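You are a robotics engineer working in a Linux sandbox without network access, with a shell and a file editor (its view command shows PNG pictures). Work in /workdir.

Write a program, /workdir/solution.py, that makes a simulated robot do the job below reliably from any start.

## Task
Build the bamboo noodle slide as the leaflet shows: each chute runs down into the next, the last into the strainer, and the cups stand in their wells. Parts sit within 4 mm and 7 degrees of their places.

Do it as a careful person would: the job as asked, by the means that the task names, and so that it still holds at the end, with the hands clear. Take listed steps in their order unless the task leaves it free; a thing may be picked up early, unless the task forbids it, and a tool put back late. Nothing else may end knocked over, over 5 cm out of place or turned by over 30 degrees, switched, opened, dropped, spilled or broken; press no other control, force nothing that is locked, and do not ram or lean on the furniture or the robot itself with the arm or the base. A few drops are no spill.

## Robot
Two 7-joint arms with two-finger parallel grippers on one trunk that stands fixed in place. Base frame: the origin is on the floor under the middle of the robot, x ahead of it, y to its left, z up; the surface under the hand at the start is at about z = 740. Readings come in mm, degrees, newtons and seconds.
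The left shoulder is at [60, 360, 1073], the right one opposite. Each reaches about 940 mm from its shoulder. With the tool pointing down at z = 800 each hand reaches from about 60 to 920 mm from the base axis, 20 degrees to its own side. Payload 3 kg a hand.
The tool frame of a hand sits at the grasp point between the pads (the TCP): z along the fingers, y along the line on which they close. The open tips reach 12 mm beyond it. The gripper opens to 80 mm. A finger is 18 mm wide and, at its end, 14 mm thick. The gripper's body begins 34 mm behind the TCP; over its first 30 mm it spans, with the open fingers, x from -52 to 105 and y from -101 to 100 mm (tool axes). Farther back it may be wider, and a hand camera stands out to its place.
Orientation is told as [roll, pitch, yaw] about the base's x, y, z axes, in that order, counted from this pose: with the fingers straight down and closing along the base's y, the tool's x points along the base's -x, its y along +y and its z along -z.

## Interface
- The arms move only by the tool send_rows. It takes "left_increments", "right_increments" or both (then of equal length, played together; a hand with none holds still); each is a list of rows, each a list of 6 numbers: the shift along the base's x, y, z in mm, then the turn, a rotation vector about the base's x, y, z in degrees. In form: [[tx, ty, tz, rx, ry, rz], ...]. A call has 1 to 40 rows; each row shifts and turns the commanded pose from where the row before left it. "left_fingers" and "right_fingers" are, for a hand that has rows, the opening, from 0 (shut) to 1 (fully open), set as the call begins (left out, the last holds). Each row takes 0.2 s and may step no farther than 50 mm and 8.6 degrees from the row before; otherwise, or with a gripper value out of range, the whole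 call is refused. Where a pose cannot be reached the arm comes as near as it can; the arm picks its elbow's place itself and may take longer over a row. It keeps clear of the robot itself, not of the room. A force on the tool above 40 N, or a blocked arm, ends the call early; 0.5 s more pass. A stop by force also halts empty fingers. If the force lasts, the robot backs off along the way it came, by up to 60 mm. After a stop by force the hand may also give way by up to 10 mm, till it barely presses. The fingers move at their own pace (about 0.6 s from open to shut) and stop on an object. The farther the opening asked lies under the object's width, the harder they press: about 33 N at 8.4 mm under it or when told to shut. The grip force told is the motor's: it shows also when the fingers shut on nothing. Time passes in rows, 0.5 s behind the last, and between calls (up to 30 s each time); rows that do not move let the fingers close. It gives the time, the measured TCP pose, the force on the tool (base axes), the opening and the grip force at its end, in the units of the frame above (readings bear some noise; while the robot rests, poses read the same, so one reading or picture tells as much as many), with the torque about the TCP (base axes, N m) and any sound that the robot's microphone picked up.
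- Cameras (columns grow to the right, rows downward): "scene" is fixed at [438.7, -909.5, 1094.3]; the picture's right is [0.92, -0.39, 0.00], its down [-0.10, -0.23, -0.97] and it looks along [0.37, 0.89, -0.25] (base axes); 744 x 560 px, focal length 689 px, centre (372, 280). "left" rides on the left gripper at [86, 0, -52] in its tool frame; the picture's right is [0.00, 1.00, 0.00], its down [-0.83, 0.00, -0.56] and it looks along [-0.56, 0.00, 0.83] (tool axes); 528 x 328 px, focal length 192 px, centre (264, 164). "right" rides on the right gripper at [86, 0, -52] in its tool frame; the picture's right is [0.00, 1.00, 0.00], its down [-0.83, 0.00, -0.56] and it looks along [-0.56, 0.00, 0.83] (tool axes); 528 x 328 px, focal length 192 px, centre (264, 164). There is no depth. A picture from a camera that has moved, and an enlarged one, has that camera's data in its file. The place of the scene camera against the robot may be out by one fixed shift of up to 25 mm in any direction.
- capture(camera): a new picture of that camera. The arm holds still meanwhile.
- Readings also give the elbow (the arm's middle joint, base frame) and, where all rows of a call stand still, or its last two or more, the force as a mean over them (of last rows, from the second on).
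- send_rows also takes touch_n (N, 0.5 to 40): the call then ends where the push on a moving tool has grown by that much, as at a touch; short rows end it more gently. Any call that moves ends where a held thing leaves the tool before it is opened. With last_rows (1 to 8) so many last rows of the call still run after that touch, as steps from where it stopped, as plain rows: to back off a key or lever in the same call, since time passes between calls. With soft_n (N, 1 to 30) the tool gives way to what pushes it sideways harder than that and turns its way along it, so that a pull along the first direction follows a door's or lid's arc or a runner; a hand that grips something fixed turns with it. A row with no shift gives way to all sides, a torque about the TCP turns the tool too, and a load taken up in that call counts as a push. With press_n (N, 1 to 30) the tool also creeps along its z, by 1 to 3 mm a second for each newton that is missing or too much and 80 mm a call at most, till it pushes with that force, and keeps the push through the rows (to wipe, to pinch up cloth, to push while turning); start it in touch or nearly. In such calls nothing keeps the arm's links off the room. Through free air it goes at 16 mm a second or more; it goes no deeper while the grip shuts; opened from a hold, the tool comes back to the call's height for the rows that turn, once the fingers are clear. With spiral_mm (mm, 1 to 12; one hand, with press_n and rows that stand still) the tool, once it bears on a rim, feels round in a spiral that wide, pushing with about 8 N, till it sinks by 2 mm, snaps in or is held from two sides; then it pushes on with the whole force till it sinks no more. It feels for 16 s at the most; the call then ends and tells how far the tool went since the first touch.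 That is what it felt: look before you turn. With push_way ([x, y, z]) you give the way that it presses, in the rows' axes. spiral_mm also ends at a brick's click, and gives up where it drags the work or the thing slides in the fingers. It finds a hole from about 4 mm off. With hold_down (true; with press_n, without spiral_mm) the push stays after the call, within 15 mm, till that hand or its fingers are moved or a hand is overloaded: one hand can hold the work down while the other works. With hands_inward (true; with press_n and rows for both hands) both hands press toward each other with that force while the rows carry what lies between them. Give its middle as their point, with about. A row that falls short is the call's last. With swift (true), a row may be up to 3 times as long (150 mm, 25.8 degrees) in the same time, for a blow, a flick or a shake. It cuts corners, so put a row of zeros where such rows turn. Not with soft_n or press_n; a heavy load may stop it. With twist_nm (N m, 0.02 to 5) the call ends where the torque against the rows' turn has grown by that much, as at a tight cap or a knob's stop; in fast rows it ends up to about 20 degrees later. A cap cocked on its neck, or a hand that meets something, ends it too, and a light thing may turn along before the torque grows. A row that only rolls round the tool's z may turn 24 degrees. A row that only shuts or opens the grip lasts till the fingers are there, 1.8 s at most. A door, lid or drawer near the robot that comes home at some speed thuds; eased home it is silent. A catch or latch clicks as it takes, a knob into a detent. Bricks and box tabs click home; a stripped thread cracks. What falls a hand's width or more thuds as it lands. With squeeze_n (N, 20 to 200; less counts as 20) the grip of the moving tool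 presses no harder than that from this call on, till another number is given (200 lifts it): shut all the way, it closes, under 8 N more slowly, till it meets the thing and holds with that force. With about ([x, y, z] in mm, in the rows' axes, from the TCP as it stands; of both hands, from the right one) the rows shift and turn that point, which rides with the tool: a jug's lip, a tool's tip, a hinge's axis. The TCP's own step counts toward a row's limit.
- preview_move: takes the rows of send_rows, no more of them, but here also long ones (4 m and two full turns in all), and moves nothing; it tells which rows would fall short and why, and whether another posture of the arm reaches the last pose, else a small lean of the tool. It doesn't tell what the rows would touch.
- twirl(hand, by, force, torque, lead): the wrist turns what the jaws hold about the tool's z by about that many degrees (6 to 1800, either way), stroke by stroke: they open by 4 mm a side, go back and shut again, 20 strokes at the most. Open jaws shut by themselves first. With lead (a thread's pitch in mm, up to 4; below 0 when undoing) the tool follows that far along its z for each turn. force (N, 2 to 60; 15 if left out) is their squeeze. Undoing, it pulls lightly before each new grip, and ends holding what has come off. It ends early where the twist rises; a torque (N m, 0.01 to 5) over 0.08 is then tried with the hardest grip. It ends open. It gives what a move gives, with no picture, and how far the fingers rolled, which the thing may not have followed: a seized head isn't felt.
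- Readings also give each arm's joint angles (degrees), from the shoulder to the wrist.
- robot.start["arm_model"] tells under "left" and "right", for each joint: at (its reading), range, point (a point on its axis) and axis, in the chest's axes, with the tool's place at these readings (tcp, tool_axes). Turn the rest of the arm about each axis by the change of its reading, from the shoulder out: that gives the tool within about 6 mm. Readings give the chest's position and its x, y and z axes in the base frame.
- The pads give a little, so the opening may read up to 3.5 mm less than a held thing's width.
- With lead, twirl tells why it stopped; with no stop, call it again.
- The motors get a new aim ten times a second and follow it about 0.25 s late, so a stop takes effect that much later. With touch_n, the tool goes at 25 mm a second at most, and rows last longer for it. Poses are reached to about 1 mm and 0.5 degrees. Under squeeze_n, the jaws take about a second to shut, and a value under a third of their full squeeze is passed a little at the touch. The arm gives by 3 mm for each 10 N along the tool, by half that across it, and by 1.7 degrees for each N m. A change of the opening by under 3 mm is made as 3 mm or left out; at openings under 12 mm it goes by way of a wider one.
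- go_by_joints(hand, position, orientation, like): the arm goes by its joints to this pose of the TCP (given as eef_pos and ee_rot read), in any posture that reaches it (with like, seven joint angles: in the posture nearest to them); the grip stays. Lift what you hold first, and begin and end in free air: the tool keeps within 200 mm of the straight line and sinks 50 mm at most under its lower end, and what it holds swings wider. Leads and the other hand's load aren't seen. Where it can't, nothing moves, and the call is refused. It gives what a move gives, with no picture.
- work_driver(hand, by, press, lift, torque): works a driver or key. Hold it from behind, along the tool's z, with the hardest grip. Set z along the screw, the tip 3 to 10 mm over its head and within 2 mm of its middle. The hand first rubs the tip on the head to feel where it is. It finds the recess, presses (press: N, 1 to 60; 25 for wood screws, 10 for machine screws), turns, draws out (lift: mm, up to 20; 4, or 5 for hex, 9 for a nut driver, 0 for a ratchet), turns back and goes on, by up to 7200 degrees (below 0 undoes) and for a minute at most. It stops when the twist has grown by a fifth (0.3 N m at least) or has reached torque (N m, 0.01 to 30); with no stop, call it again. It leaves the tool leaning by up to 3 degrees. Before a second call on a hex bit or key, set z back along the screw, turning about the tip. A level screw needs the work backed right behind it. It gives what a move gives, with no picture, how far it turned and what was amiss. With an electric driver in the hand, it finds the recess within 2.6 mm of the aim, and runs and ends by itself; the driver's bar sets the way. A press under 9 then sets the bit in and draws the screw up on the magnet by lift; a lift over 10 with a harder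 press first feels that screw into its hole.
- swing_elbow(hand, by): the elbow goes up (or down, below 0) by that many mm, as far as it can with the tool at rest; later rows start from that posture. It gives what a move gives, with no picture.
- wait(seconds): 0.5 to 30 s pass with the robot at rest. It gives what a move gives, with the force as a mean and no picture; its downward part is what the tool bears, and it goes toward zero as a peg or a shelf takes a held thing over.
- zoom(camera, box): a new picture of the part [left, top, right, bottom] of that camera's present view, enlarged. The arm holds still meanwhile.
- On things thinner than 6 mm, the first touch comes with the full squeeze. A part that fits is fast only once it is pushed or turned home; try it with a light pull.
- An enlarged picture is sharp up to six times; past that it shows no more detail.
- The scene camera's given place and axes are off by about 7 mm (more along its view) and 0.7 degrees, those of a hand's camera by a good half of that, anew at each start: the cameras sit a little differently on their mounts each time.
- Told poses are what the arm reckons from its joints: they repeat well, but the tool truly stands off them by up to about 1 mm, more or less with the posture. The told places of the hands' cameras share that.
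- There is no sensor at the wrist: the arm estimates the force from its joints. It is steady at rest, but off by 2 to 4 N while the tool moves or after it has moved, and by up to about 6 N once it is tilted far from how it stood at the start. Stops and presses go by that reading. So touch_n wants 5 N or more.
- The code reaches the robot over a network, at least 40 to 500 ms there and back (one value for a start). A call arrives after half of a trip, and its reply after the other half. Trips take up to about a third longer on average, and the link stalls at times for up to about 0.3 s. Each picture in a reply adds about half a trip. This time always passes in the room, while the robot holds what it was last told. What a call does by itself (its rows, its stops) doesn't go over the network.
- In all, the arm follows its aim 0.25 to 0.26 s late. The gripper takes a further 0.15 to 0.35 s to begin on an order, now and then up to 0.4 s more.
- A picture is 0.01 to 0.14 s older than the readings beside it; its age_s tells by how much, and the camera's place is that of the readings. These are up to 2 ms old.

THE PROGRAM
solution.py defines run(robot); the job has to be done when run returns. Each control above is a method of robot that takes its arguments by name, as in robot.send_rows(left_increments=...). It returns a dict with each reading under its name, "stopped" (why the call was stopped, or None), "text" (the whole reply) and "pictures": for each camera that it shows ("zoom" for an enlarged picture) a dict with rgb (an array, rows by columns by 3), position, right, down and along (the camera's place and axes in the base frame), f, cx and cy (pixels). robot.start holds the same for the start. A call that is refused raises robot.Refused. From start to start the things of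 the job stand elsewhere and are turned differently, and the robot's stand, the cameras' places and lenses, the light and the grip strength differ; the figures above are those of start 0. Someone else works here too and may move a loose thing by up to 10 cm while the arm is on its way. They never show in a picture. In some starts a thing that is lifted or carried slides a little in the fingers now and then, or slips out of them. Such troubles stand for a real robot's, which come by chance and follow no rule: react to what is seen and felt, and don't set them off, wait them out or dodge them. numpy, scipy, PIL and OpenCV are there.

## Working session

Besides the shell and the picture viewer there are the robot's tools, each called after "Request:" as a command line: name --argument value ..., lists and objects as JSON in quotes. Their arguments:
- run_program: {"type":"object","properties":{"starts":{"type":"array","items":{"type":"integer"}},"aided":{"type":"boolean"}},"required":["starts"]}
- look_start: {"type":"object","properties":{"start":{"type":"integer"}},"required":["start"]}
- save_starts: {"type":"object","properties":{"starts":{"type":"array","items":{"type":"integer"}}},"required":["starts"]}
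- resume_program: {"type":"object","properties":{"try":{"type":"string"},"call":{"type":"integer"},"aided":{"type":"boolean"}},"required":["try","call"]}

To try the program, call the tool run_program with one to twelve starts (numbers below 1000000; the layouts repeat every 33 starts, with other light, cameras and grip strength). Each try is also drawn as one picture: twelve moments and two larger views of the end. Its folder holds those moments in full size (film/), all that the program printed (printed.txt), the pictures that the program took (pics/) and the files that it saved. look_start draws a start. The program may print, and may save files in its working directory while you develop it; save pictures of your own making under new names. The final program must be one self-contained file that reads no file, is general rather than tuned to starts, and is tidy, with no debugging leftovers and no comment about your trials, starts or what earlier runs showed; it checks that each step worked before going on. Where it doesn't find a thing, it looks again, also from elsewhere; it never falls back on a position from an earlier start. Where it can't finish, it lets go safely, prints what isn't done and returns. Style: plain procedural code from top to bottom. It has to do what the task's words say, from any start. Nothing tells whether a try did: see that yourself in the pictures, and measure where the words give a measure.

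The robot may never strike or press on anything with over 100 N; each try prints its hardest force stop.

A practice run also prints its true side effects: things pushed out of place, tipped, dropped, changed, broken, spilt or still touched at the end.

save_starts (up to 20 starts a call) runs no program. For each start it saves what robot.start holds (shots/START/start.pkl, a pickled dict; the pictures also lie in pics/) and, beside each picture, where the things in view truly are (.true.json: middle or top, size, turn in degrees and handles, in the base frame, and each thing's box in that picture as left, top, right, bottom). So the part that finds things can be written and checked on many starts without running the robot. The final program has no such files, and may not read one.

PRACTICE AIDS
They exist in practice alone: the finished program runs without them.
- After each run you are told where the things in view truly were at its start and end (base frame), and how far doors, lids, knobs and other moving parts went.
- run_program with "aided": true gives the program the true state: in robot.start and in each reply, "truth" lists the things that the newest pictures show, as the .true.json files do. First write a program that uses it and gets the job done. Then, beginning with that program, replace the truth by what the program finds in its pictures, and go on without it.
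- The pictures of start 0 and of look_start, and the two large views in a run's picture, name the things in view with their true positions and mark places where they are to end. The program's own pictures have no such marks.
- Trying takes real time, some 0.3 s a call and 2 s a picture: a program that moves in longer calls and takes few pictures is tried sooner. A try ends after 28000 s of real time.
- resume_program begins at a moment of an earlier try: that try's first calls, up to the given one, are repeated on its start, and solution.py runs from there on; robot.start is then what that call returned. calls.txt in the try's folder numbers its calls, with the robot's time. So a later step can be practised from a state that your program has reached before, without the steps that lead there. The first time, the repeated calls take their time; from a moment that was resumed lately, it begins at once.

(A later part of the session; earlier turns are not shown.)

```bash
cd /workdir && cat src/0_head.py src/a_geom.py src/b_models.py
```

```text
"""Builds the bamboo noodle slide with two arms and their hand cameras.

The parts are found by fitting their edges to the pictures. Each one is taken with a grip that is
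planned against reach and collisions, measured again in the fingers above its place, lowered by
touch and checked. Lengths are in mm, angles in degrees, poses are 4 x 4 matrices in the base frame.
"""
import cv2
import numpy as np
from scipy.spatial import ConvexHull
from scipy.spatial.distance import cdist
from scipy.spatial.transform import Rotation

ANY, BRIGHT, DARK, GREEN, RED, BLUE, WARM, STRANGE = range(8)
TINTS = np.array([[0, 0, 0], [0.33, 0.33, 0.33], [-0.33, -0.33, -0.33], [-0.3, 1, -0.7],
                  [1, -0.5, -0.5], [-0.7, -0.3, 1], [1, 0, -1]], np.float32)


# ---------------------------------------------------------------- poses and shapes

def turn(vector):
    """Rotation matrix of a rotation vector in degrees."""
    return Rotation.from_rotvec(np.radians(np.asarray(vector, float))).as_matrix()


def turn_of(matrix):
    return np.degrees(Rotation.from_matrix(matrix[:3, :3]).as_rotvec())


def frame(place=(0, 0, 0), axes=None):
    pose = np.eye(4)
    pose[:3, 3] = place
    if axes is not None:
        pose[:3, :3] = axes
    return pose


def upright(x, y, z, yaw=0.0):
    return frame((x, y, z), turn((0, 0, yaw)))


def inverse(pose):
    return frame(-pose[:3, :3].T @ pose[:3, 3], pose[:3, :3].T)


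def carry(pose, points):
    return np.asarray(points, float) @ pose[:3, :3].T + pose[:3, 3]


def shifted(pose, shift):
    return frame(pose[:3, 3] + shift, pose[:3, :3])


def nudged(pose, step):
    """The pose shifted by step[:3] and turned about its own origin by step[3:]."""
    return frame(pose[:3, 3] + step[:3], turn(step[3:]) @ pose[:3, :3])


def difference(pose, origin):
    return np.r_[pose[:3, 3] - origin[:3, 3], turn_of(pose[:3, :3] @ origin[:3, :3].T)]


def yaw_of(pose):
    return np.degrees(np.arctan2(pose[1, 0], pose[0, 0]))


def lean_of(pose):
    return np.degrees(np.arccos(np.clip(pose[2, 2], -1, 1)))


def unit(vectors):
    vectors = np.asarray(vectors, float)
    return vectors / np.maximum(np.linalg.norm(vectors, axis=-1, keepdims=True), 1e-9)


def ring(radius, z, count=24, first=0.0, last=360.0):
    angles = np.radians(np.linspace(first, last, count, endpoint=last - first < 360))
    return np.c_[radius * np.cos(angles), radius * np.sin(angles), np.full(count, float(z))]


def rectangle(half_x, half_y, z):
    return np.array([[half_x, half_y, z], [-half_x, half_y, z], [-half_x, -half_y, z], [half_x, -half_y, z]], float)


def block(xs, ys, zs):
    return np.array([[x, y, z] for x in xs for y in ys for z in zs], float)


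def solid(*corners):
    """A convex body, kept as its corners and its bounding planes."""
    corners = np.vstack(corners)
    hull = ConvexHull(corners)
    planes = hull.equations[np.unique(hull.equations.round(3), axis=0, return_index=True)[1]]
    corners = corners[hull.vertices]
    middle = (corners.min(0) + corners.max(0)) / 2
    return dict(corners=corners, planes=planes, middle=middle, radius=np.linalg.norm(corners - middle, axis=1).max())


def line(a, b, count, tint=ANY, toward=(0, 0, 0), margin=0.08):
    """Edge samples: rows of point, direction, a way into the face beside it, and that face's tint."""
    a, b = np.asarray(a, float), np.asarray(b, float)
    share = np.linspace(margin, 1 - margin, count)[:, None]
    return np.c_[a + share * (b - a), np.tile(np.r_[unit(b - a), toward, tint], (count, 1))]


def outline(corners, count, tint=ANY, margin=0.2):
    return np.vstack([line(a, b, count, tint, unit(corners.mean(0) - (a + b) / 2), margin)
                      for a, b in zip(corners, np.roll(corners, -1, 0))])


def circle(radius, z, count, tint=ANY, outward=0.0, upward=0.0, first=0.0, last=360.0):
    points = ring(radius, z, count, first, last)
    along = unit(np.cross((0, 0, 1), points))
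    return np.c_[points, along, outward * np.cross(along, (0, 0, 1)) + (0, 0, upward), np.full(count, tint)]


def placed(pose, edges):
    axes = pose[:3, :3].T
    return np.c_[carry(pose, edges[:, :3]), edges[:, 3:6] @ axes, edges[:, 6:9] @ axes, edges[:, 9]]


def barrel(r0, z0, r1, z1, count, tint=ANY, pose=None, half=False):
    """A round wall, whose outline depends on where it is seen from."""
    return dict(r0=r0, z0=z0, r1=r1, z1=z1, count=count, tint=tint, half=half,
                pose=np.eye(4) if pose is None else pose)


def barrel_edges(wall, eye):
    eye = carry(inverse(wall["pose"]), eye)
    radius = wall["r0"] + (wall["r1"] - wall["r0"]) * (eye[2] - wall["z0"]) / (wall["z1"] - wall["z0"])
    ratio = radius / max(np.hypot(eye[0], eye[1]), 1e-6)
    edges, seen = [], []
    for side in (1, -1):
        angle = np.arctan2(eye[1], eye[0]) + side * np.arccos(np.clip(ratio, -1, 1))
        c, s = np.cos(angle), np.sin(angle)
        edges.append(line((wall["r0"] * c, wall["r0"] * s, wall["z0"]), (wall["r1"] * c, wall["r1"] * s, wall["z1"]),
                          wall["count"], wall["tint"], (-c, -s, 0)))
        seen += [abs(ratio) < 0.95 and not (wall["half"] and c < 0.12)] * wall["count"]
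    return placed(wall["pose"], np.vstack(edges)), np.array(seen)


# ---------------------------------------------------------------- the kit

PEG = 16.0
POSTS = {"post %d" % (k + 1): 58.0 + 43.0 * k for k in range(5)}
BOARD_TOP = 22.0
WELL_FLOOR = 14.0
PEG_PLACES = [(99.0, -56.4), (144.0, 15.6), (67.0, 63.7), (-53.0, 63.7), (-153.0, 63.7)]
TUB_WELL = (4.0, -42.3)
CUP_WELLS = [(-83.0, -60.3), (-118.0, -0.3), (-152.0, -60.3)]
TROUGH = frame((0, 0, 41.4), turn((0, 97, 0)))
PIPE = frame((0, 0, 36.2), turn((0, 100.4, 0)))


def shell(r0, z0, r1, z1, first=0.0, last=360.0):
    """Points about 6 mm apart on a round wall."""
    steps = int(np.hypot(r1 - r0, z1 - z0) / 6) + 2
    return np.vstack([ring(r, z, int(r * np.radians(last - first) / 6) + 3, first, last)
                      for r, z in zip(np.linspace(r0, r1, steps), np.linspace(z0, z1, steps))])


def drum(r0, z0, r1, z1):
    return np.vstack([ring(r0, z0, 20), ring(r1, z1, 20)])


def spots(points, tint):
    return np.c_[points, np.full(len(points), tint)]


def peg_shape(z):
    foot, shoulder, top = rectangle(7.5, 7.5, z), rectangle(7.5, 7.5, z + 13), rectangle(5.5, 5.5, z + PEG)
    edges = [outline(foot, 3), outline(shoulder, 3), outline(top, 3, BRIGHT)]
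    edges += [line(a, b, 3, margin=0.2) for a, b in zip(foot, shoulder)]
    return np.vstack(edges), np.vstack([foot, shoulder, top])


def resting(skin, middle, down):
    """The pose of a part that rests at the origin with this direction of its own pointing down."""
    axes = turn((0, 180, 0))
    if down[:2] != (0, 0):
        axes = turn(unit(np.cross(down, (0, 0, -1))) * np.degrees(np.arccos(-unit(down)[2])))
    return frame(np.r_[-(axes @ middle)[:2], -(skin @ axes[2]).min()], axes)


def spread_in(corners, count):
    """Points far apart from each other, a little inside a convex body."""
    points = [corners[0]]
    while len(points) < count:
        points.append(corners[np.linalg.norm(corners[:, None] - points, axis=2).min(1).argmax()])
    return points + 3.5 * unit(corners.mean(0) - points)


def model(edges, walls, bodies, skin, colours, symmetry, downs=()):
    """What is known of a part: its edges, round walls, convex bodies, surface points, coloured spots when
    it stands, the turn that leaves it the same, and the ways it can lie."""
    edges, skin = np.vstack(edges), np.vstack(skin)
    middle = (skin.min(0) + skin.max(0)) / 2
    tinted = edges[edges[:, 9] != ANY]
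    marks = [np.c_[tinted, np.zeros(len(tinted))][::max(1, len(tinted) // 40)]]
    for wall, side in ((wall, side) for wall in walls for side in (1, -1) if wall["tint"] != ANY):
        axis = line((0, 0, wall["z0"]), (0, 0, wall["z1"]), wall["count"] // 2, wall["tint"])
        marks.append(np.c_[placed(wall["pose"], axis), side * np.linspace(wall["r0"], wall["r1"], len(axis))])
    bulk = spots(np.vstack([spread_in(body, 30 // len(bodies)) for body in bodies]), STRANGE)
    return dict(edges=edges, walls=walls, solids=[solid(body) for body in bodies], skin=skin, marks=np.vstack(marks),
                spots=np.vstack(colours), bulk=bulk, symmetry=symmetry,
                middle=middle, radius=np.linalg.norm(skin - middle, axis=1).max(),
                rests=[resting(skin, middle, down) for down in downs])


def board_model():
    top, bottom = rectangle(190, 98.5, BOARD_TOP), rectangle(190, 98.5, 0)
    peg_edges, peg_body = peg_shape(BOARD_TOP)
    pegs = [frame((u, v, 0)) for u, v in PEG_PLACES]
    edges = [outline(top, 24, WARM, 0.03), placed(frame((*TUB_WELL, 0)), circle(47.2, BOARD_TOP, 48, BRIGHT, 1))]
    edges += [placed(frame((u, v, 0)), circle(23.5, BOARD_TOP, 24, BRIGHT, 1)) for u, v in CUP_WELLS]
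    edges += [placed(peg, peg_edges) for peg in pegs]
    peg_bodies = [carry(peg, peg_body) for peg in pegs]
    return model(edges, [], [np.vstack([top, bottom])] + peg_bodies,
                 [outline(top, 40, margin=0)[:, :3], bottom] + peg_bodies,
                 [spots(block((-165, -80, 0, 80, 165), (-75, 30, 80), [BOARD_TOP]), WARM)], 360)


def post_model(height):
    z = height - PEG
    peg_edges, peg_body = peg_shape(z)
    return model([peg_edges, circle(16.8, 0, 32, GREEN, 0, 1), circle(15.4, z, 32, BRIGHT, -1)],
                 [barrel(16.8, 0, 16.8, z, 16, GREEN)], [drum(16.8, 0, 16.8, z), peg_body],
                 [shell(17, 0, 17, z), peg_body],
                 [spots(block([0], [0], np.linspace(4, max(z - 40, 6), 5)), GREEN),
                  spots(block([0], [0], (z, z + 8, z + 14)), BRIGHT)], 90, [(1, 0, 0)])


def cup_model():
    return model([circle(27, 47.4, 40, BRIGHT, -1), circle(24.35, 47.4, 40, BRIGHT, 1), circle(21, 0, 24),
                  circle(22.5, 11.7, 24, BLUE, 0, 1), circle(25.7, 36.9, 24, BLUE, 0, -1)],
                 [barrel(21, 0, 22.5, 11.7, 2), barrel(22.5, 11.7, 25.7, 36.9, 6, BLUE), barrel(25.7, 36.9, 27, 47.4, 2)],
                 [drum(21, 0, 27, 47.4)], [shell(21, 0, 27, 47.8)],
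                 [spots(ring(25.7, 47.4, 8), BRIGHT), spots(ring(33, 47.4, 6), DARK)], 0,
                 [(1, 0, -0.126), (0, 0, 1)])


def tub_model():
    return model([circle(49.2, 43.9, 48, BRIGHT, -1), circle(45.5, 43.9, 48, BRIGHT, 1), circle(45.1, 0, 40, WARM, 0, 1)],
                 [barrel(45.1, 0, 49.2, 43.9, 8, WARM)], [drum(45.1, 0, 49.2, 43.9)], [shell(45.1, 0, 49.2, 43.9)],
                 [spots(ring(47.3, 43.9, 10), BRIGHT), spots(ring(56, 43.9, 6), DARK)], 0)


def strainer_model():
    return model([circle(49.5, 34.7, 48, RED, -1), circle(38.9, 34.7, 48, BRIGHT, 1), circle(33.5, 0, 32, RED, 0, 1)],
                 [barrel(33.5, 0, 39.9, 32.7, 8, RED), barrel(8, 39, 8, 48, 4)],
                 [drum(33.5, 0, 39.9, 32.7), drum(49.5, 32.7, 49.5, 34.7), drum(8, 38, 8, 50)],
                 [shell(33.5, 0, 39.9, 32.7), shell(40, 34.7, 49.5, 34.7), shell(8, 38, 8, 50)],
                 [spots(ring(44, 34.7, 10), RED)], 0)


def chute_model():
    outer, inner, back, front, wall = 22.1, 18.2, -69.75, 70.4, 4.1
    edges = [line((0, -outer, back), (0, outer, back), 8, BRIGHT, (0, 0, 1)),
             line((0, -inner, back + wall), (0, inner, back + wall), 8, BRIGHT, (0, 0, -1)),
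             circle(outer, back, 12, WARM, -1, 0, -80, 80), circle(outer, front, 12, ANY, 0, 0, -80, 80),
             circle(inner, front, 12, BRIGHT, 0, -1, -80, 80)]
    for side in (1, -1):
        edges += [line((0, side * outer, back), (0, side * outer, front), 16, BRIGHT, (0, -side, 0), 0.04),
                  line((0, side * inner, back + wall), (0, side * inner, front), 16, BRIGHT, (0, side, 0), 0.04)]
    trough = np.vstack([ring(outer, back, 11, -90, 90), ring(outer, front, 11, -90, 90)])
    return model([placed(TROUGH, np.vstack(edges)), circle(16.8, 0, 24, GREEN, 0, 1)],
                 [barrel(outer, back, outer, front, 14, GREEN, TROUGH, True), barrel(16.8, 0, 16.8, 20, 5, GREEN)],
                 [carry(TROUGH, trough), drum(16.8, 0, 16.8, 22)],
                 [carry(TROUGH, shell(outer, back, outer, front, -90, 90)), shell(16.8, 0, 16.8, 20),
                  carry(TROUGH, block([0], (-12, 0, 12), [back]))],
                 [spots(carry(TROUGH, block([0], (-17, 17), (-60, -20, 20, 60))), BRIGHT),
                  spots(carry(TROUGH, block([0], (-29, 29), (-50, 0, 50))), DARK)], 360,
                 [(-0.015, 1, -0.126), (-0.015, -1, -0.126), (0.122, 0, 0.993)])


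def spout_model():
    return model([circle(26, 66.2, 40, BRIGHT, -1), circle(22.3, 66.2, 40, BRIGHT, 1), circle(26, 21.7, 32, GREEN, 0, 1),
                  circle(16.8, 0, 24, GREEN, 0, 1), placed(PIPE, circle(6.2, 54, 12, BRIGHT, 0, -1))]
                 + [placed(PIPE, line((0, y, 30), (0, y, 54), 8, BRIGHT, (0, -y, 0))) for y in (-6.2, 6.2)],
                 [barrel(26, 21.7, 26, 66.2, 8, GREEN), barrel(16.8, 0, 16.8, 21.7, 4, GREEN),
                  barrel(6.2, 28, 6.2, 54, 8, BRIGHT, PIPE)],
                 [drum(26, 21.7, 26, 66.2), drum(16.8, 0, 16.8, 21.7), carry(PIPE, drum(5.8, 20, 5.8, 54))],
                 [shell(26, 21.7, 26, 66.2), shell(16.8, 0, 16.8, 21.7), carry(PIPE, shell(6.2, 26, 6.2, 54))],
                 [spots(ring(24.2, 66.2, 6), BRIGHT), spots(carry(PIPE, block([0], [0], (40, 48))), BRIGHT),
                  spots(block([0], [0], (5, 20)), GREEN)], 360,
                 [(0.37, 0.93, 0), (0.37, -0.93, 0), (-1, 0, 0), (0, 0, 1)])


def leaflet_model():
    card = frame(axes=turn((0, 30, 0)))
    corners = carry(card, [(0, 210, 0), (0, 210, 297), (0, -210, 297), (0, -210, 0)])
    return model([outline(corners, 16, BRIGHT, 0.04)], [], [np.vstack([corners, block([170], (-200, 200), [0])])],
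                 [carry(card, block([0], np.linspace(-210, 210, 22), np.linspace(0, 297, 16)))],
                 [spots(carry(card, block([0], (-200, 0, 100, 200), (8, 110, 200))), BRIGHT),
                  spots(carry(card, block([0], (-190, -100), (20, 80))), WARM),
                  spots(block([-14], (-180, -60, 60, 180), [0]), DARK)], 360)


MODELS = dict(board=board_model(), leaflet=leaflet_model(), cup=cup_model(), tub=tub_model(), strainer=strainer_model(),
              chute=chute_model(), spout=spout_model(), **{name: post_model(POSTS[name]) for name in POSTS})


# ---------------------------------------------------------------- the hand

HANDS = ("left", "right")
SIDE = dict(left=1, right=-1)
DOWN = np.diag([-1.0, 1.0, -1.0])
PALM = solid(block((-20, 20), (-97, 97), [-34]), block((-24, 24), (-101, 101), [-44]),
             block((-32, 32), (-103, 103), (-100, -150)))
HAND = [PALM, solid(block((-53, -20), (-20, 20), (-44, -86))),
        solid(block((68, 106), (-17, 17), (-42, -82)), block([28], (-8, 8), (-85, -108))),
        solid(ring(50, -105, 10), ring(52, -295, 10))]
FINGERS = {}


def fingers_at(opening):
    """The two fingers in the tool frame, each as a tip and a shank."""
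    half = round(opening) / 2
    if half not in FINGERS:
        tip = block((-9, 9), (half, half + 14), (-7, 12))
        shank = np.vstack([block((-9, 9), (half + 7, half + 15), [2]),
                           block((-10.5, 10.5), (half + 10, half + 27), (-22, -34))])
        FINGERS[half] = [solid(body * (1, side, 1)) for body in (tip, shank) for side in (1, -1)]
    return FINGERS[half]


def grip_family(spot, pitch, width, opening, cost, headings=range(0, 360, 15), flips=(0,), short=0):
    """One way to hold a part, at each heading round its axis: the tool's pose in the part's frame."""
    hand = [frame(axes=turn((0, pitch, 0)) @ turn((0, 0, flip)) @ DOWN) @ frame((0, 0, -short)) for flip in flips]
    cost += min(abs(pitch) / 40, 1.3) ** 2
    return [[dict(tool=upright(0, 0, 0, heading) @ spot @ tool, heading=heading, width=width, opening=opening, cost=cost)
             for heading in headings] for tool in hand]


def all_grips():
    """Grips from above for parts that stand, then grips from the side and from below for fallen ones."""
    grips = {kind: [] for kind in MODELS}
    for pitch in (0, 12, -12, 24, -24, 34, -34, 44, -44, 52, -52):
        short = 4 * (abs(pitch) > 40)
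        for kind, height in POSTS.items():
            low_camera = max(0, -pitch - 12) / 40
            grips[kind] += grip_family(frame((0, 0, height - PEG - 12 - short / 2)), pitch, 33.4, 45, low_camera, short=short)
        grips["spout"] += grip_family(frame((0, 0, 54 - short / 2)), pitch, 51.8, 64, 0, short=short)
        grips["cup"] += grip_family(frame((0, 0, 38 - 1.5 * short)), pitch, 51.8 - short / 2, 64, short / 4, short=short)
        grips["chute"] += grip_family(frame((0, 67.3, 48.7), turn((7, 0, 0))), pitch, 4.1, 16, 3.5, [90], (0, 180))
        if abs(pitch) < 50:
            for roll in (0, 11, -11):
                across = frame((0, 0, 36.5), turn((roll, 0, 0)))
                grips["chute"] += grip_family(across, pitch, 43.2, 56, abs(roll) / 10, [0], (0, 180))
            for side, roll in ((1, 20), (-1, 20), (1, 28), (-1, 28)):
                wall = TROUGH @ frame(axes=turn((0, -90, 0)) @ turn((-side * roll, 0, 0))) @ frame((0, side * 20.15, 7))
                grips["chute"] += grip_family(wall, pitch - 7, 4.6, 16, 1.5, [0], (0, 180))
        if abs(pitch) < 40:
            wall = frame((0, 46.4, 34), turn((-5.4, 0, 0)))
            grips["tub"] += grip_family(wall, pitch, 4.2, 18, 0, np.arange(0, 360, 22.5), (0, 180))
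            grips["strainer"] += grip_family(frame((0, 0, 44)), pitch, 15, 28, 0)
    for pitch in (sign * angle for angle in (66, 90, 112, 128, 138) for sign in (1, -1)):
        for kind, height in POSTS.items():
            for z in {min(20, height / 3), (height - PEG) / 2, max(height - 40, height / 3)}:
                grips[kind] += grip_family(frame((0, 0, z)), pitch, 33.4, 45, abs(z / height - 0.45), (0, 180), short=3)
        grips["cup"] += grip_family(frame((0, 0, 20)), pitch, 47.5, 62, 0, range(0, 360, 30), short=3)
        grips["spout"] += grip_family(frame((0, 0, 8)), pitch, 33.4, 45, 0, short=2)
        grips["spout"] += grip_family(frame((0, 0, 46)), pitch, 51.8, 63, 0, short=7)
        grips["chute"] += grip_family(frame((0, 0, 4)), pitch, 33.4, 45, 0, [90], (0, 180), short=3)
    return grips


GRIPS = all_grips()
```

```bash
cd /workdir && cat src/c_vision.py
```

```text
# ---------------------------------------------------------------- pictures

def view_of(picture, mount, shake, blinds):
    """A picture with what is needed to read it. Pictures from one standpoint share their shake."""
    left, _, right = np.linalg.svd(np.c_[picture["right"], picture["down"], picture["along"]])
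    image = cv2.GaussianBlur(np.asarray(picture["rgb"], np.float32), (0, 0), 0.8)
    return dict(told=frame(picture["position"], left @ right), mount=mount, shake=shake, f=picture["f"],
                centre=np.array([picture["cx"] - 0.5, picture["cy"] - 0.5]), size=np.array(image.shape[1::-1]),
                logs=np.log(image + 12), blinds=blinds)


def lens_of(view):
    """The true pose of the camera: the told one, with its mount's error and this standpoint's own."""
    return nudged(view["told"] @ frame(view["mount"][:3], turn(view["mount"][3:])), view["shake"])


def project(view, points):
    seen = carry(inverse(lens_of(view)), points)
    depth = np.maximum(seen[..., 2:], 1e-3)
    pixels = seen[..., :2] / depth * view["f"] + view["centre"]
    inside = (depth[..., 0] > 15) & (pixels > 3).all(-1) & (pixels < view["size"] - 4).all(-1)
    return pixels, depth[..., 0], inside


def hidden(points, eye, bodies, margin=-0.25):
    """Which points lie behind one of the convex bodies, seen from the eye."""
    covered = np.zeros(len(points), bool)
    rays = points - eye
    lengths = np.linalg.norm(rays, axis=1)
    for pose, body in bodies:
        middle = carry(pose, body["middle"]) - eye
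        along = np.clip(rays @ middle / lengths ** 2, 0, 1)
        near = ~covered & (np.linalg.norm(rays * along[:, None] - middle, axis=1) < body["radius"] + margin + 1)
        if near.any():
            normals = body["planes"][:, :3] @ pose[:3, :3].T
            offsets = body["planes"][:, 3] - normals @ pose[:3, 3] - margin
            at_point, at_eye = points[near] @ normals.T + offsets, normals @ eye + offsets
            crossing = at_point / np.where(at_point == at_eye, 1e-9, at_point - at_eye)
            enters = np.where(at_point > 0, np.where(at_eye > 0, 2, crossing), 0).max(1)
            leaves = np.where((at_eye > 0) & (at_point <= 0), crossing, 1).min(1)
            covered[near] = enters < leaves
    return covered


def bodies_of(things):
    return [(thing["pose"], body) for thing in things for body in MODELS[thing["kind"]]["solids"]]


def visible_edges(thing, view, others):
    """The thing's edge samples that this view should show, in the thing's own frame."""
    shape, pose, eye = MODELS[thing["kind"]], thing["pose"], lens_of(view)[:3, 3]
    edges = shape["edges"].copy()
    if lean_of(pose) > 20:
        edges[hidden(carry(pose, edges[:, :3] + 2 * edges[:, 6:9]), eye, bodies_of([thing])), 9] = ANY
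    walls = [barrel_edges(wall, carry(inverse(pose), eye)) for wall in shape["walls"]]
    edges = np.vstack([edges] + [samples[seen] for samples, seen in walls])
    edges = edges[project(view, carry(pose, edges[:, :3]))[2]]
    if len(edges):
        edges = edges[~hidden(carry(pose, edges[:, :3]), eye, bodies_of([thing]))]
    if len(edges):
        points = carry(pose, edges[:, :3])
        around = bodies_of([other for other in others if other is not thing])
        edges = edges[~(hidden(points, eye, around) | hidden(points, eye, view["blinds"], 1.5))]
    return edges


def measure_edges(view, edges, span):
    """For edge samples in the base frame: how far off the picture's edge is (pixels), its contrast,
    and the pixels that a sample moves across itself for each mm along the base's axes."""
    lens = lens_of(view)
    pixels, depth, _ = project(view, edges[:, :3])
    sheet = np.cross(edges[:, :3] - lens[:3, 3], edges[:, 3:6])
    sheet *= np.where((sheet * edges[:, 6:9]).sum(1) < 0, -1, 1)[:, None]
    normal = sheet @ lens[:3, :2]
    length = np.maximum(np.linalg.norm(normal, axis=1, keepdims=True), 1e-6)
    normal, gain = normal / length, sheet / length * (view["f"] / depth)[:, None]
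    reach = int(np.clip(span * view["f"] / np.median(depth), 3, 40))
    steps = np.arange(-reach - 1, reach + 2)
    profile = 0
    for aside in (-1.3, 0, 1.3):
        path = (pixels + aside * normal[:, ::-1] * (1, -1))[:, None] + steps[None, :, None] * normal[:, None]
        profile = profile + cv2.remap(view["logs"], path.astype(np.float32), None, cv2.INTER_LINEAR,
                                      borderMode=cv2.BORDER_REPLICATE) / 3
    light = np.exp(profile)
    slope = np.linalg.norm(light[:, 2:] - light[:, :-2], axis=2)
    change = profile[:, 2:] - profile[:, :-2]
    fitting = (change * TINTS[edges[:, 9].astype(int)][:, None]).sum(2) >= 0
    peak = np.zeros(slope.shape, bool)
    peak[:, 1:-1] = (slope[:, 1:-1] >= slope[:, 2:]) & (slope[:, 1:-1] >= slope[:, :-2])
    contrast = np.linalg.norm(change, axis=2) * (peak & fitting)
    merit = np.sqrt(np.minimum(contrast, 0.5)) * np.exp(-2.0 * (steps[1:-1] / reach) ** 2)
    best, rows = merit.argmax(1).clip(1, 2 * reach - 1), np.arange(len(edges))
    before, top, after = slope[rows, best - 1], slope[rows, best], slope[rows, best + 1]
    between = np.clip(0.5 * (before - after) / np.minimum(before - 2 * top + after, -1e-6), -0.5, 0.5)
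    return steps[1:-1][best] + between, contrast[rows, best], gain


def adjust(groups, views, others, spans, shake=None, mount=None):
    """Fits poses to the pictures' edges, searching the given spans (mm) in turn. Each group is a list of
    things that move as one, a frame to move them in, and how far they may be off in it (6 values).
    The cameras' shakes and mounts are fitted too if their leeway is given."""
    shakes = list({id(view["shake"]): view["shake"] for view in views}.values()) if shake is not None else []
    mounts = list({id(view["mount"]): view["mount"] for view in views}.values()) if mount is not None else []
    slot = {id(values): 6 * (len(groups) + k) for k, values in enumerate(shakes + mounts)}
    leeway = np.concatenate([group[2] for group in groups] + [shake] * len(shakes) + [mount] * len(mounts))
    moved = np.concatenate([np.zeros(6 * len(groups))] + shakes + mounts)
    around = list({id(thing): thing for thing in others + [t for group in groups for t in group[0]]}.values())
    for count, span in enumerate(spans):
        if count % 3 == 0:
            shown = [(k, thing, view, visible_edges(thing, view, around))
                     for k, group in enumerate(groups) for thing in group[0] for view in views]
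        weights, pull = np.diag(1 / leeway ** 2), -moved / leeway ** 2
        for k, thing, view, edges in shown:
            if len(edges) < 6:
                continue
            edges, lens = placed(thing["pose"], edges), lens_of(view)
            miss, contrast, gain = measure_edges(view, edges, span)
            rates = np.zeros((len(edges), len(moved)))
            rates[:, 6 * k:][:, :6] = leverage(edges[:, :3], gain, groups[k][1])
            if shakes:
                rates[:, slot[id(view["shake"])]:][:, :6] = -leverage(edges[:, :3], gain, frame(lens[:3, 3]))
            if mounts:
                rates[:, slot[id(view["mount"])]:][:, :6] = -leverage(edges[:, :3], gain, lens)
            scale = np.maximum(0.7, 0.4 * span * np.linalg.norm(gain, axis=1))
            trust = np.clip(contrast / 0.12 - 0.25, 0, 1) / ((1 + (miss / scale) ** 2) * np.maximum(scale, 1.2)) ** 2
            weights += rates.T @ (rates * trust[:, None])
            pull += rates.T @ (trust * miss)
        step = np.linalg.solve(weights, pull)
        moved += step
        for k, (things, pivot, _) in enumerate(groups):
            motion = pivot @ nudged(np.eye(4), step[6 * k:][:6]) @ inverse(pivot)
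            for thing in things:
                thing["pose"] = motion @ thing["pose"]
        for values in shakes + mounts:
            values += step[slot[id(values)]:][:6]


def leverage(points, gain, pivot):
    """Pixels that edge samples move for each mm along, and each degree about, the pivot's axes."""
    return np.c_[gain @ pivot[:3, :3], np.radians(np.cross(points - pivot[:3, 3], gain)) @ pivot[:3, :3]]


def support(thing, views, others, within=0.7, plain=False, beyond=None):
    """The share of the thing's visible, tinted edges that the pictures bear out, and their number.
    Beyond is an axis of the thing and a distance along it, where the edges that count begin."""
    hits = count = 0
    for view in views:
        edges = visible_edges(thing, view, others)
        edges = edges[(edges[:, 9] != ANY) | plain]
        edges = edges if beyond is None else edges[edges[:, beyond[0]] > beyond[1]]
        if len(edges) >= 6:
            miss, contrast, gain = measure_edges(view, placed(thing["pose"], edges), 2 * within)
            hits += ((np.abs(miss) < np.maximum(1.0, within * np.linalg.norm(gain, axis=1))) & (contrast > 0.06)).sum()
            count += len(edges)
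    return hits / max(count, 1), count


# ---------------------------------------------------------------- searching

def clues_of(view, table):
    """Maps of each tint against the table's colour, of what is neither table nor wood, and of the tints' edges
    in eight directions."""
    if "clues" not in view:
        pixels, _, inside = project(view, block(range(580, 1000, 20), range(-440, 460, 20), [table]))
        columns, rows = pixels[inside].round().astype(int).T
        plain = view["logs"][rows, columns] if inside.sum() > 30 else view["logs"].reshape(-1, 3)
        logs = view["logs"] - np.median(plain, axis=0)
        tinted, reddish, yellowish = logs @ TINTS[1:].T, logs[..., 0] - logs[..., 1], logs[..., 1] - logs[..., 2]
        colours = np.clip(tinted / np.float32([0.35, 0.35, 0.45, 0.6, 0.4, 0.35]), 0, 1)
        colours[..., DARK - 1] = 1 - colours[..., BRIGHT - 1]
        wooden = np.clip((reddish - 0.14) / 0.08, 0, 1) * np.clip((yellowish - reddish / 4) / 0.06, 0, 1)
        strange = np.max([logs.mean(2) / 0.17, np.abs(yellowish) / 0.12, np.abs(reddish) / 0.15], axis=0)
        strange = cv2.medianBlur(np.clip(strange - 1, 0, 1) * (1 - wooden), 3)
        across, down = (cv2.Sobel(tinted, cv2.CV_32F, *order, scale=0.25) for order in ((1, 0), (0, 1)))
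        slope, heading = np.hypot(across, down), np.arctan2(down, across)
        strength = np.clip(slope / np.float32([0.22, 0.22, 0.2, 0.25, 0.2, 0.12]), 0, 1)
        edges = [(255 * strength * np.clip(4 * np.cos(heading - k * np.pi / 4) - 2.7, 0, 1)).astype(np.uint8)
                 for k in range(8)]
        view["clues"] = dict(colours=cv2.dilate((255 * np.dstack([colours, strange])).astype(np.uint8), np.ones((3, 3))),
                             free=uncovered(view, []), edges={0: np.stack(edges)})
    return view["clues"]


def uncovered(view, bodies):
    """A map of where the picture shows neither the hands nor these bodies."""
    free = np.ones(view["size"][::-1], np.uint8)
    for pose, body in view["blinds"] + bodies:
        corners, depth, _ = project(view, carry(pose, body["corners"]))
        if (depth > 10).sum() > 2:
            cv2.fillConvexPoly(free, cv2.convexHull(corners[depth > 10].round().astype(np.int32)), 0)
    return cv2.erode(free, np.ones((5, 5)))


def widened(clues, reach):
    """The edge maps spread by so many pixels to all sides, and the stride at which they are kept."""
    stride = (reach + 3) // 2
    if reach not in clues["edges"]:
        kernel, first = np.ones((2 * reach + 1, 2 * reach + 1)), (stride - 1) // 2
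        layers = [cv2.dilate(layer, kernel)[first::stride, first::stride] for layer in clues["edges"][0]]
        clues["edges"][reach] = np.pad(np.stack(layers), ((0, 0), (0, 1), (0, 1), (0, 0)))
    return clues["edges"][reach], stride


def look_up(view, clues, points):
    """Rows and columns of points in the camera's frame, and which of them are in plain sight."""
    depth = np.maximum(points[..., 2], 1)
    columns = (points[..., 0] / depth * view["f"] + view["centre"][0] + 0.5).astype(np.int32)
    rows = (points[..., 1] / depth * view["f"] + view["centre"][1] + 0.5).astype(np.int32)
    seen = (depth > 15) & (columns >= 0) & (rows >= 0) & (columns < view["size"][0]) & (rows < view["size"][1])
    rows, columns = rows * seen, columns * seen
    return rows, columns, seen & (clues["free"][rows, columns] > 0)


def likeness(marks, poses, views, table, slack=0.0):
    """For many poses at once, how well coloured spots fit, or with a slack (mm) how well edge marks do."""
    if len(poses) > 3000:
        return np.concatenate([likeness(marks, part, views, table, slack) for part in np.array_split(poses, 2)])
    marks, tints = marks.astype(np.float32), marks[:, 9 if slack else 3].astype(int) - 1
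    total, count = np.zeros(len(poses)), np.zeros(len(poses))
    for view in views:
        clues = clues_of(view, table)
        local = (inverse(lens_of(view)) @ poses).astype(np.float32)
        axes = local[:, :3, :3].transpose(0, 2, 1)
        points = marks[:, :3] @ axes + local[:, None, :3, 3]
        if slack:
            sheet = np.cross(points, marks[:, 3:6] @ axes)
            sheet /= np.linalg.norm(sheet, axis=2, keepdims=True) + 1e-6
            points += sheet * marks[:, 10:]
            sheet *= np.sign((sheet * (marks[:, 6:9] @ axes)).sum(2, keepdims=True) - marks[:, 10:])
        rows, columns, seen = look_up(view, clues, points)
        if not seen.any():
            continue
        if slack:
            maps, stride = widened(clues, int(min(slack * view["f"] / np.median(points[..., 2][seen]) + 0.3, 12)))
            heading = np.round(np.arctan2(sheet[..., 1], sheet[..., 0]) * 4 / np.pi).astype(int) % 8
            values = maps[heading, rows // stride, columns // stride, tints]
        else:
            values = clues["colours"][rows, columns, tints]
        total += (values * seen).sum(1) / 255
        count += seen.sum(1)
    return total / (count + 0.4 * len(marks))


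def merits(kind, poses, views, table, slack, fallen):
    """How well the edges and the colours of a kind of thing fit at each of these poses."""
    shape = MODELS[kind]
    colours = likeness(shape["bulk" if fallen else "spots"], poses, views, table)
    return likeness(shape["marks"], poses, views, table, slack) + (1.0 if fallen else 0.3) * colours


def polish(kind, pose, pivot, leeway, views, table, slacks, tries=200, fallen=False):
    """Random search round a pose, moved in the pivot's frame, narrowing as it goes."""
    chance = np.random.default_rng(0)
    for slack in slacks:
        steps = chance.normal(size=(tries, 6)) * leeway * slack / slacks[0] * chance.uniform(0.3, 1.3, (tries, 1))
        steps[0] = 0
        motions = np.tile(np.eye(4), (tries, 1, 1))
        motions[:, :3, :3], motions[:, :3, 3] = Rotation.from_rotvec(np.radians(steps[:, 3:])).as_matrix(), steps[:, :3]
        poses = pivot @ motions @ inverse(pivot) @ pose
        scores = merits(kind, poses, views, table, slack, fallen)
        pose = poses[scores.argmax()]
    return pose, scores.max()


def peaks(kind, poses, scores, apart, most):
    """The best of the poses that are not much like a better one, each with a frame at its middle."""
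    middles, found = poses[:, :3, :3] @ MODELS[kind]["middle"] + poses[:, :3, 3], []
    ways = poses[:, :3, 2:3] if MODELS[kind]["symmetry"] < 360 else poses[:, :3, :3]
    while len(found) < most and scores.max(initial=0) > 0.3:
        best = scores.argmax()
        found.append((poses[best], frame(middles[best])))
        same_way = (ways * ways[best]).sum(1).min(1) > 0.85
        scores[(np.linalg.norm(middles - middles[best], axis=1) < apart) & same_way] = 0
    return found


def standing_guesses(kind, places, views, table, most):
    """The likeliest poses for a thing that stands on one of the places, each with its merit."""
    large, round_ = MODELS[kind]["radius"] > 150, MODELS[kind]["symmetry"] < 360
    poses = []
    for yaw in [0] if round_ else range(-60, 61, 6) if kind == "leaflet" else range(0, 360, 6 if large else 12):
        turned = np.tile(upright(0, 0, 0, yaw), (len(places), 1, 1))
        turned[:, :3, 3] = places
        scores = likeness(MODELS[kind]["spots"], turned, views, table)
        order = np.argsort(-scores)[:3000 if round_ or kind == "leaflet" else 600]
        poses.append(turned[order[(scores[order] > 0.35) | large]])
    poses, slack = np.concatenate(poses), 10.0 if large else 3.6
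    leeway = np.array([slack, slack, 0, 0, 0, 0 if round_ else 3 if large else 6])
    found = [polish(kind, pose, pivot, leeway, views, table, (slack, 0.7 * slack, 1.5, 1))
             for pose, pivot in peaks(kind, poses, merits(kind, poses, views, table, slack, False), 7 * slack, most)]
    return sorted(found, key=lambda entry: -entry[1])


def fallen_guesses(kind, places, views, table, count=240000):
    """The likeliest poses for a part that lies or leans in any way on the table, the board or other parts,
    with some point of it at one of the places."""
    shape, chance = MODELS[kind], np.random.default_rng(0)
    lying = [turn((0, 0, yaw)) @ rest[:3, :3] for rest in [np.eye(4)] + shape["rests"] for yaw in range(0, 360, 2)]
    axes = np.vstack([lying, Rotation.from_quat(chance.normal(size=(5000, 4))).as_matrix()])
    picks = chance.integers(chance.choice((len(lying), len(axes), len(axes)), count))
    poses = np.tile(np.eye(4), (count, 1, 1))
    poses[:, :3, :3] = axes[picks]
    poses[:, :3, 3] = chance.choice(places, count) - (axes[picks] @ chance.choice(shape["skin"], count)[..., None])[..., 0]
    height = poses[:, 2, 3] + (axes[:, 2] @ shape["skin"].T).min(1)[picks] - table
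    poses[:, 2, 3] += np.select([height < 11, height < 35], [-height, BOARD_TOP - height])
    poses = poses[np.argsort(-likeness(shape["bulk"], poses, views, table))[:24000]]
    leeway = np.array([9, 9, 7, 13, 13, 13]) * np.minimum(1, [1] * 3 + [55 / shape["radius"]] * 3)
    found = [polish(kind, pose, pivot, leeway, views, table, (7, 7, 6, 5, 4, 4, 3, 3, 2, 2, 1.5), 250, True)
             for pose, pivot in peaks(kind, poses, merits(kind, poses, views, table, 7, True), 16, 40)]
    return sorted(found, key=lambda entry: -entry[1])[:20]
```

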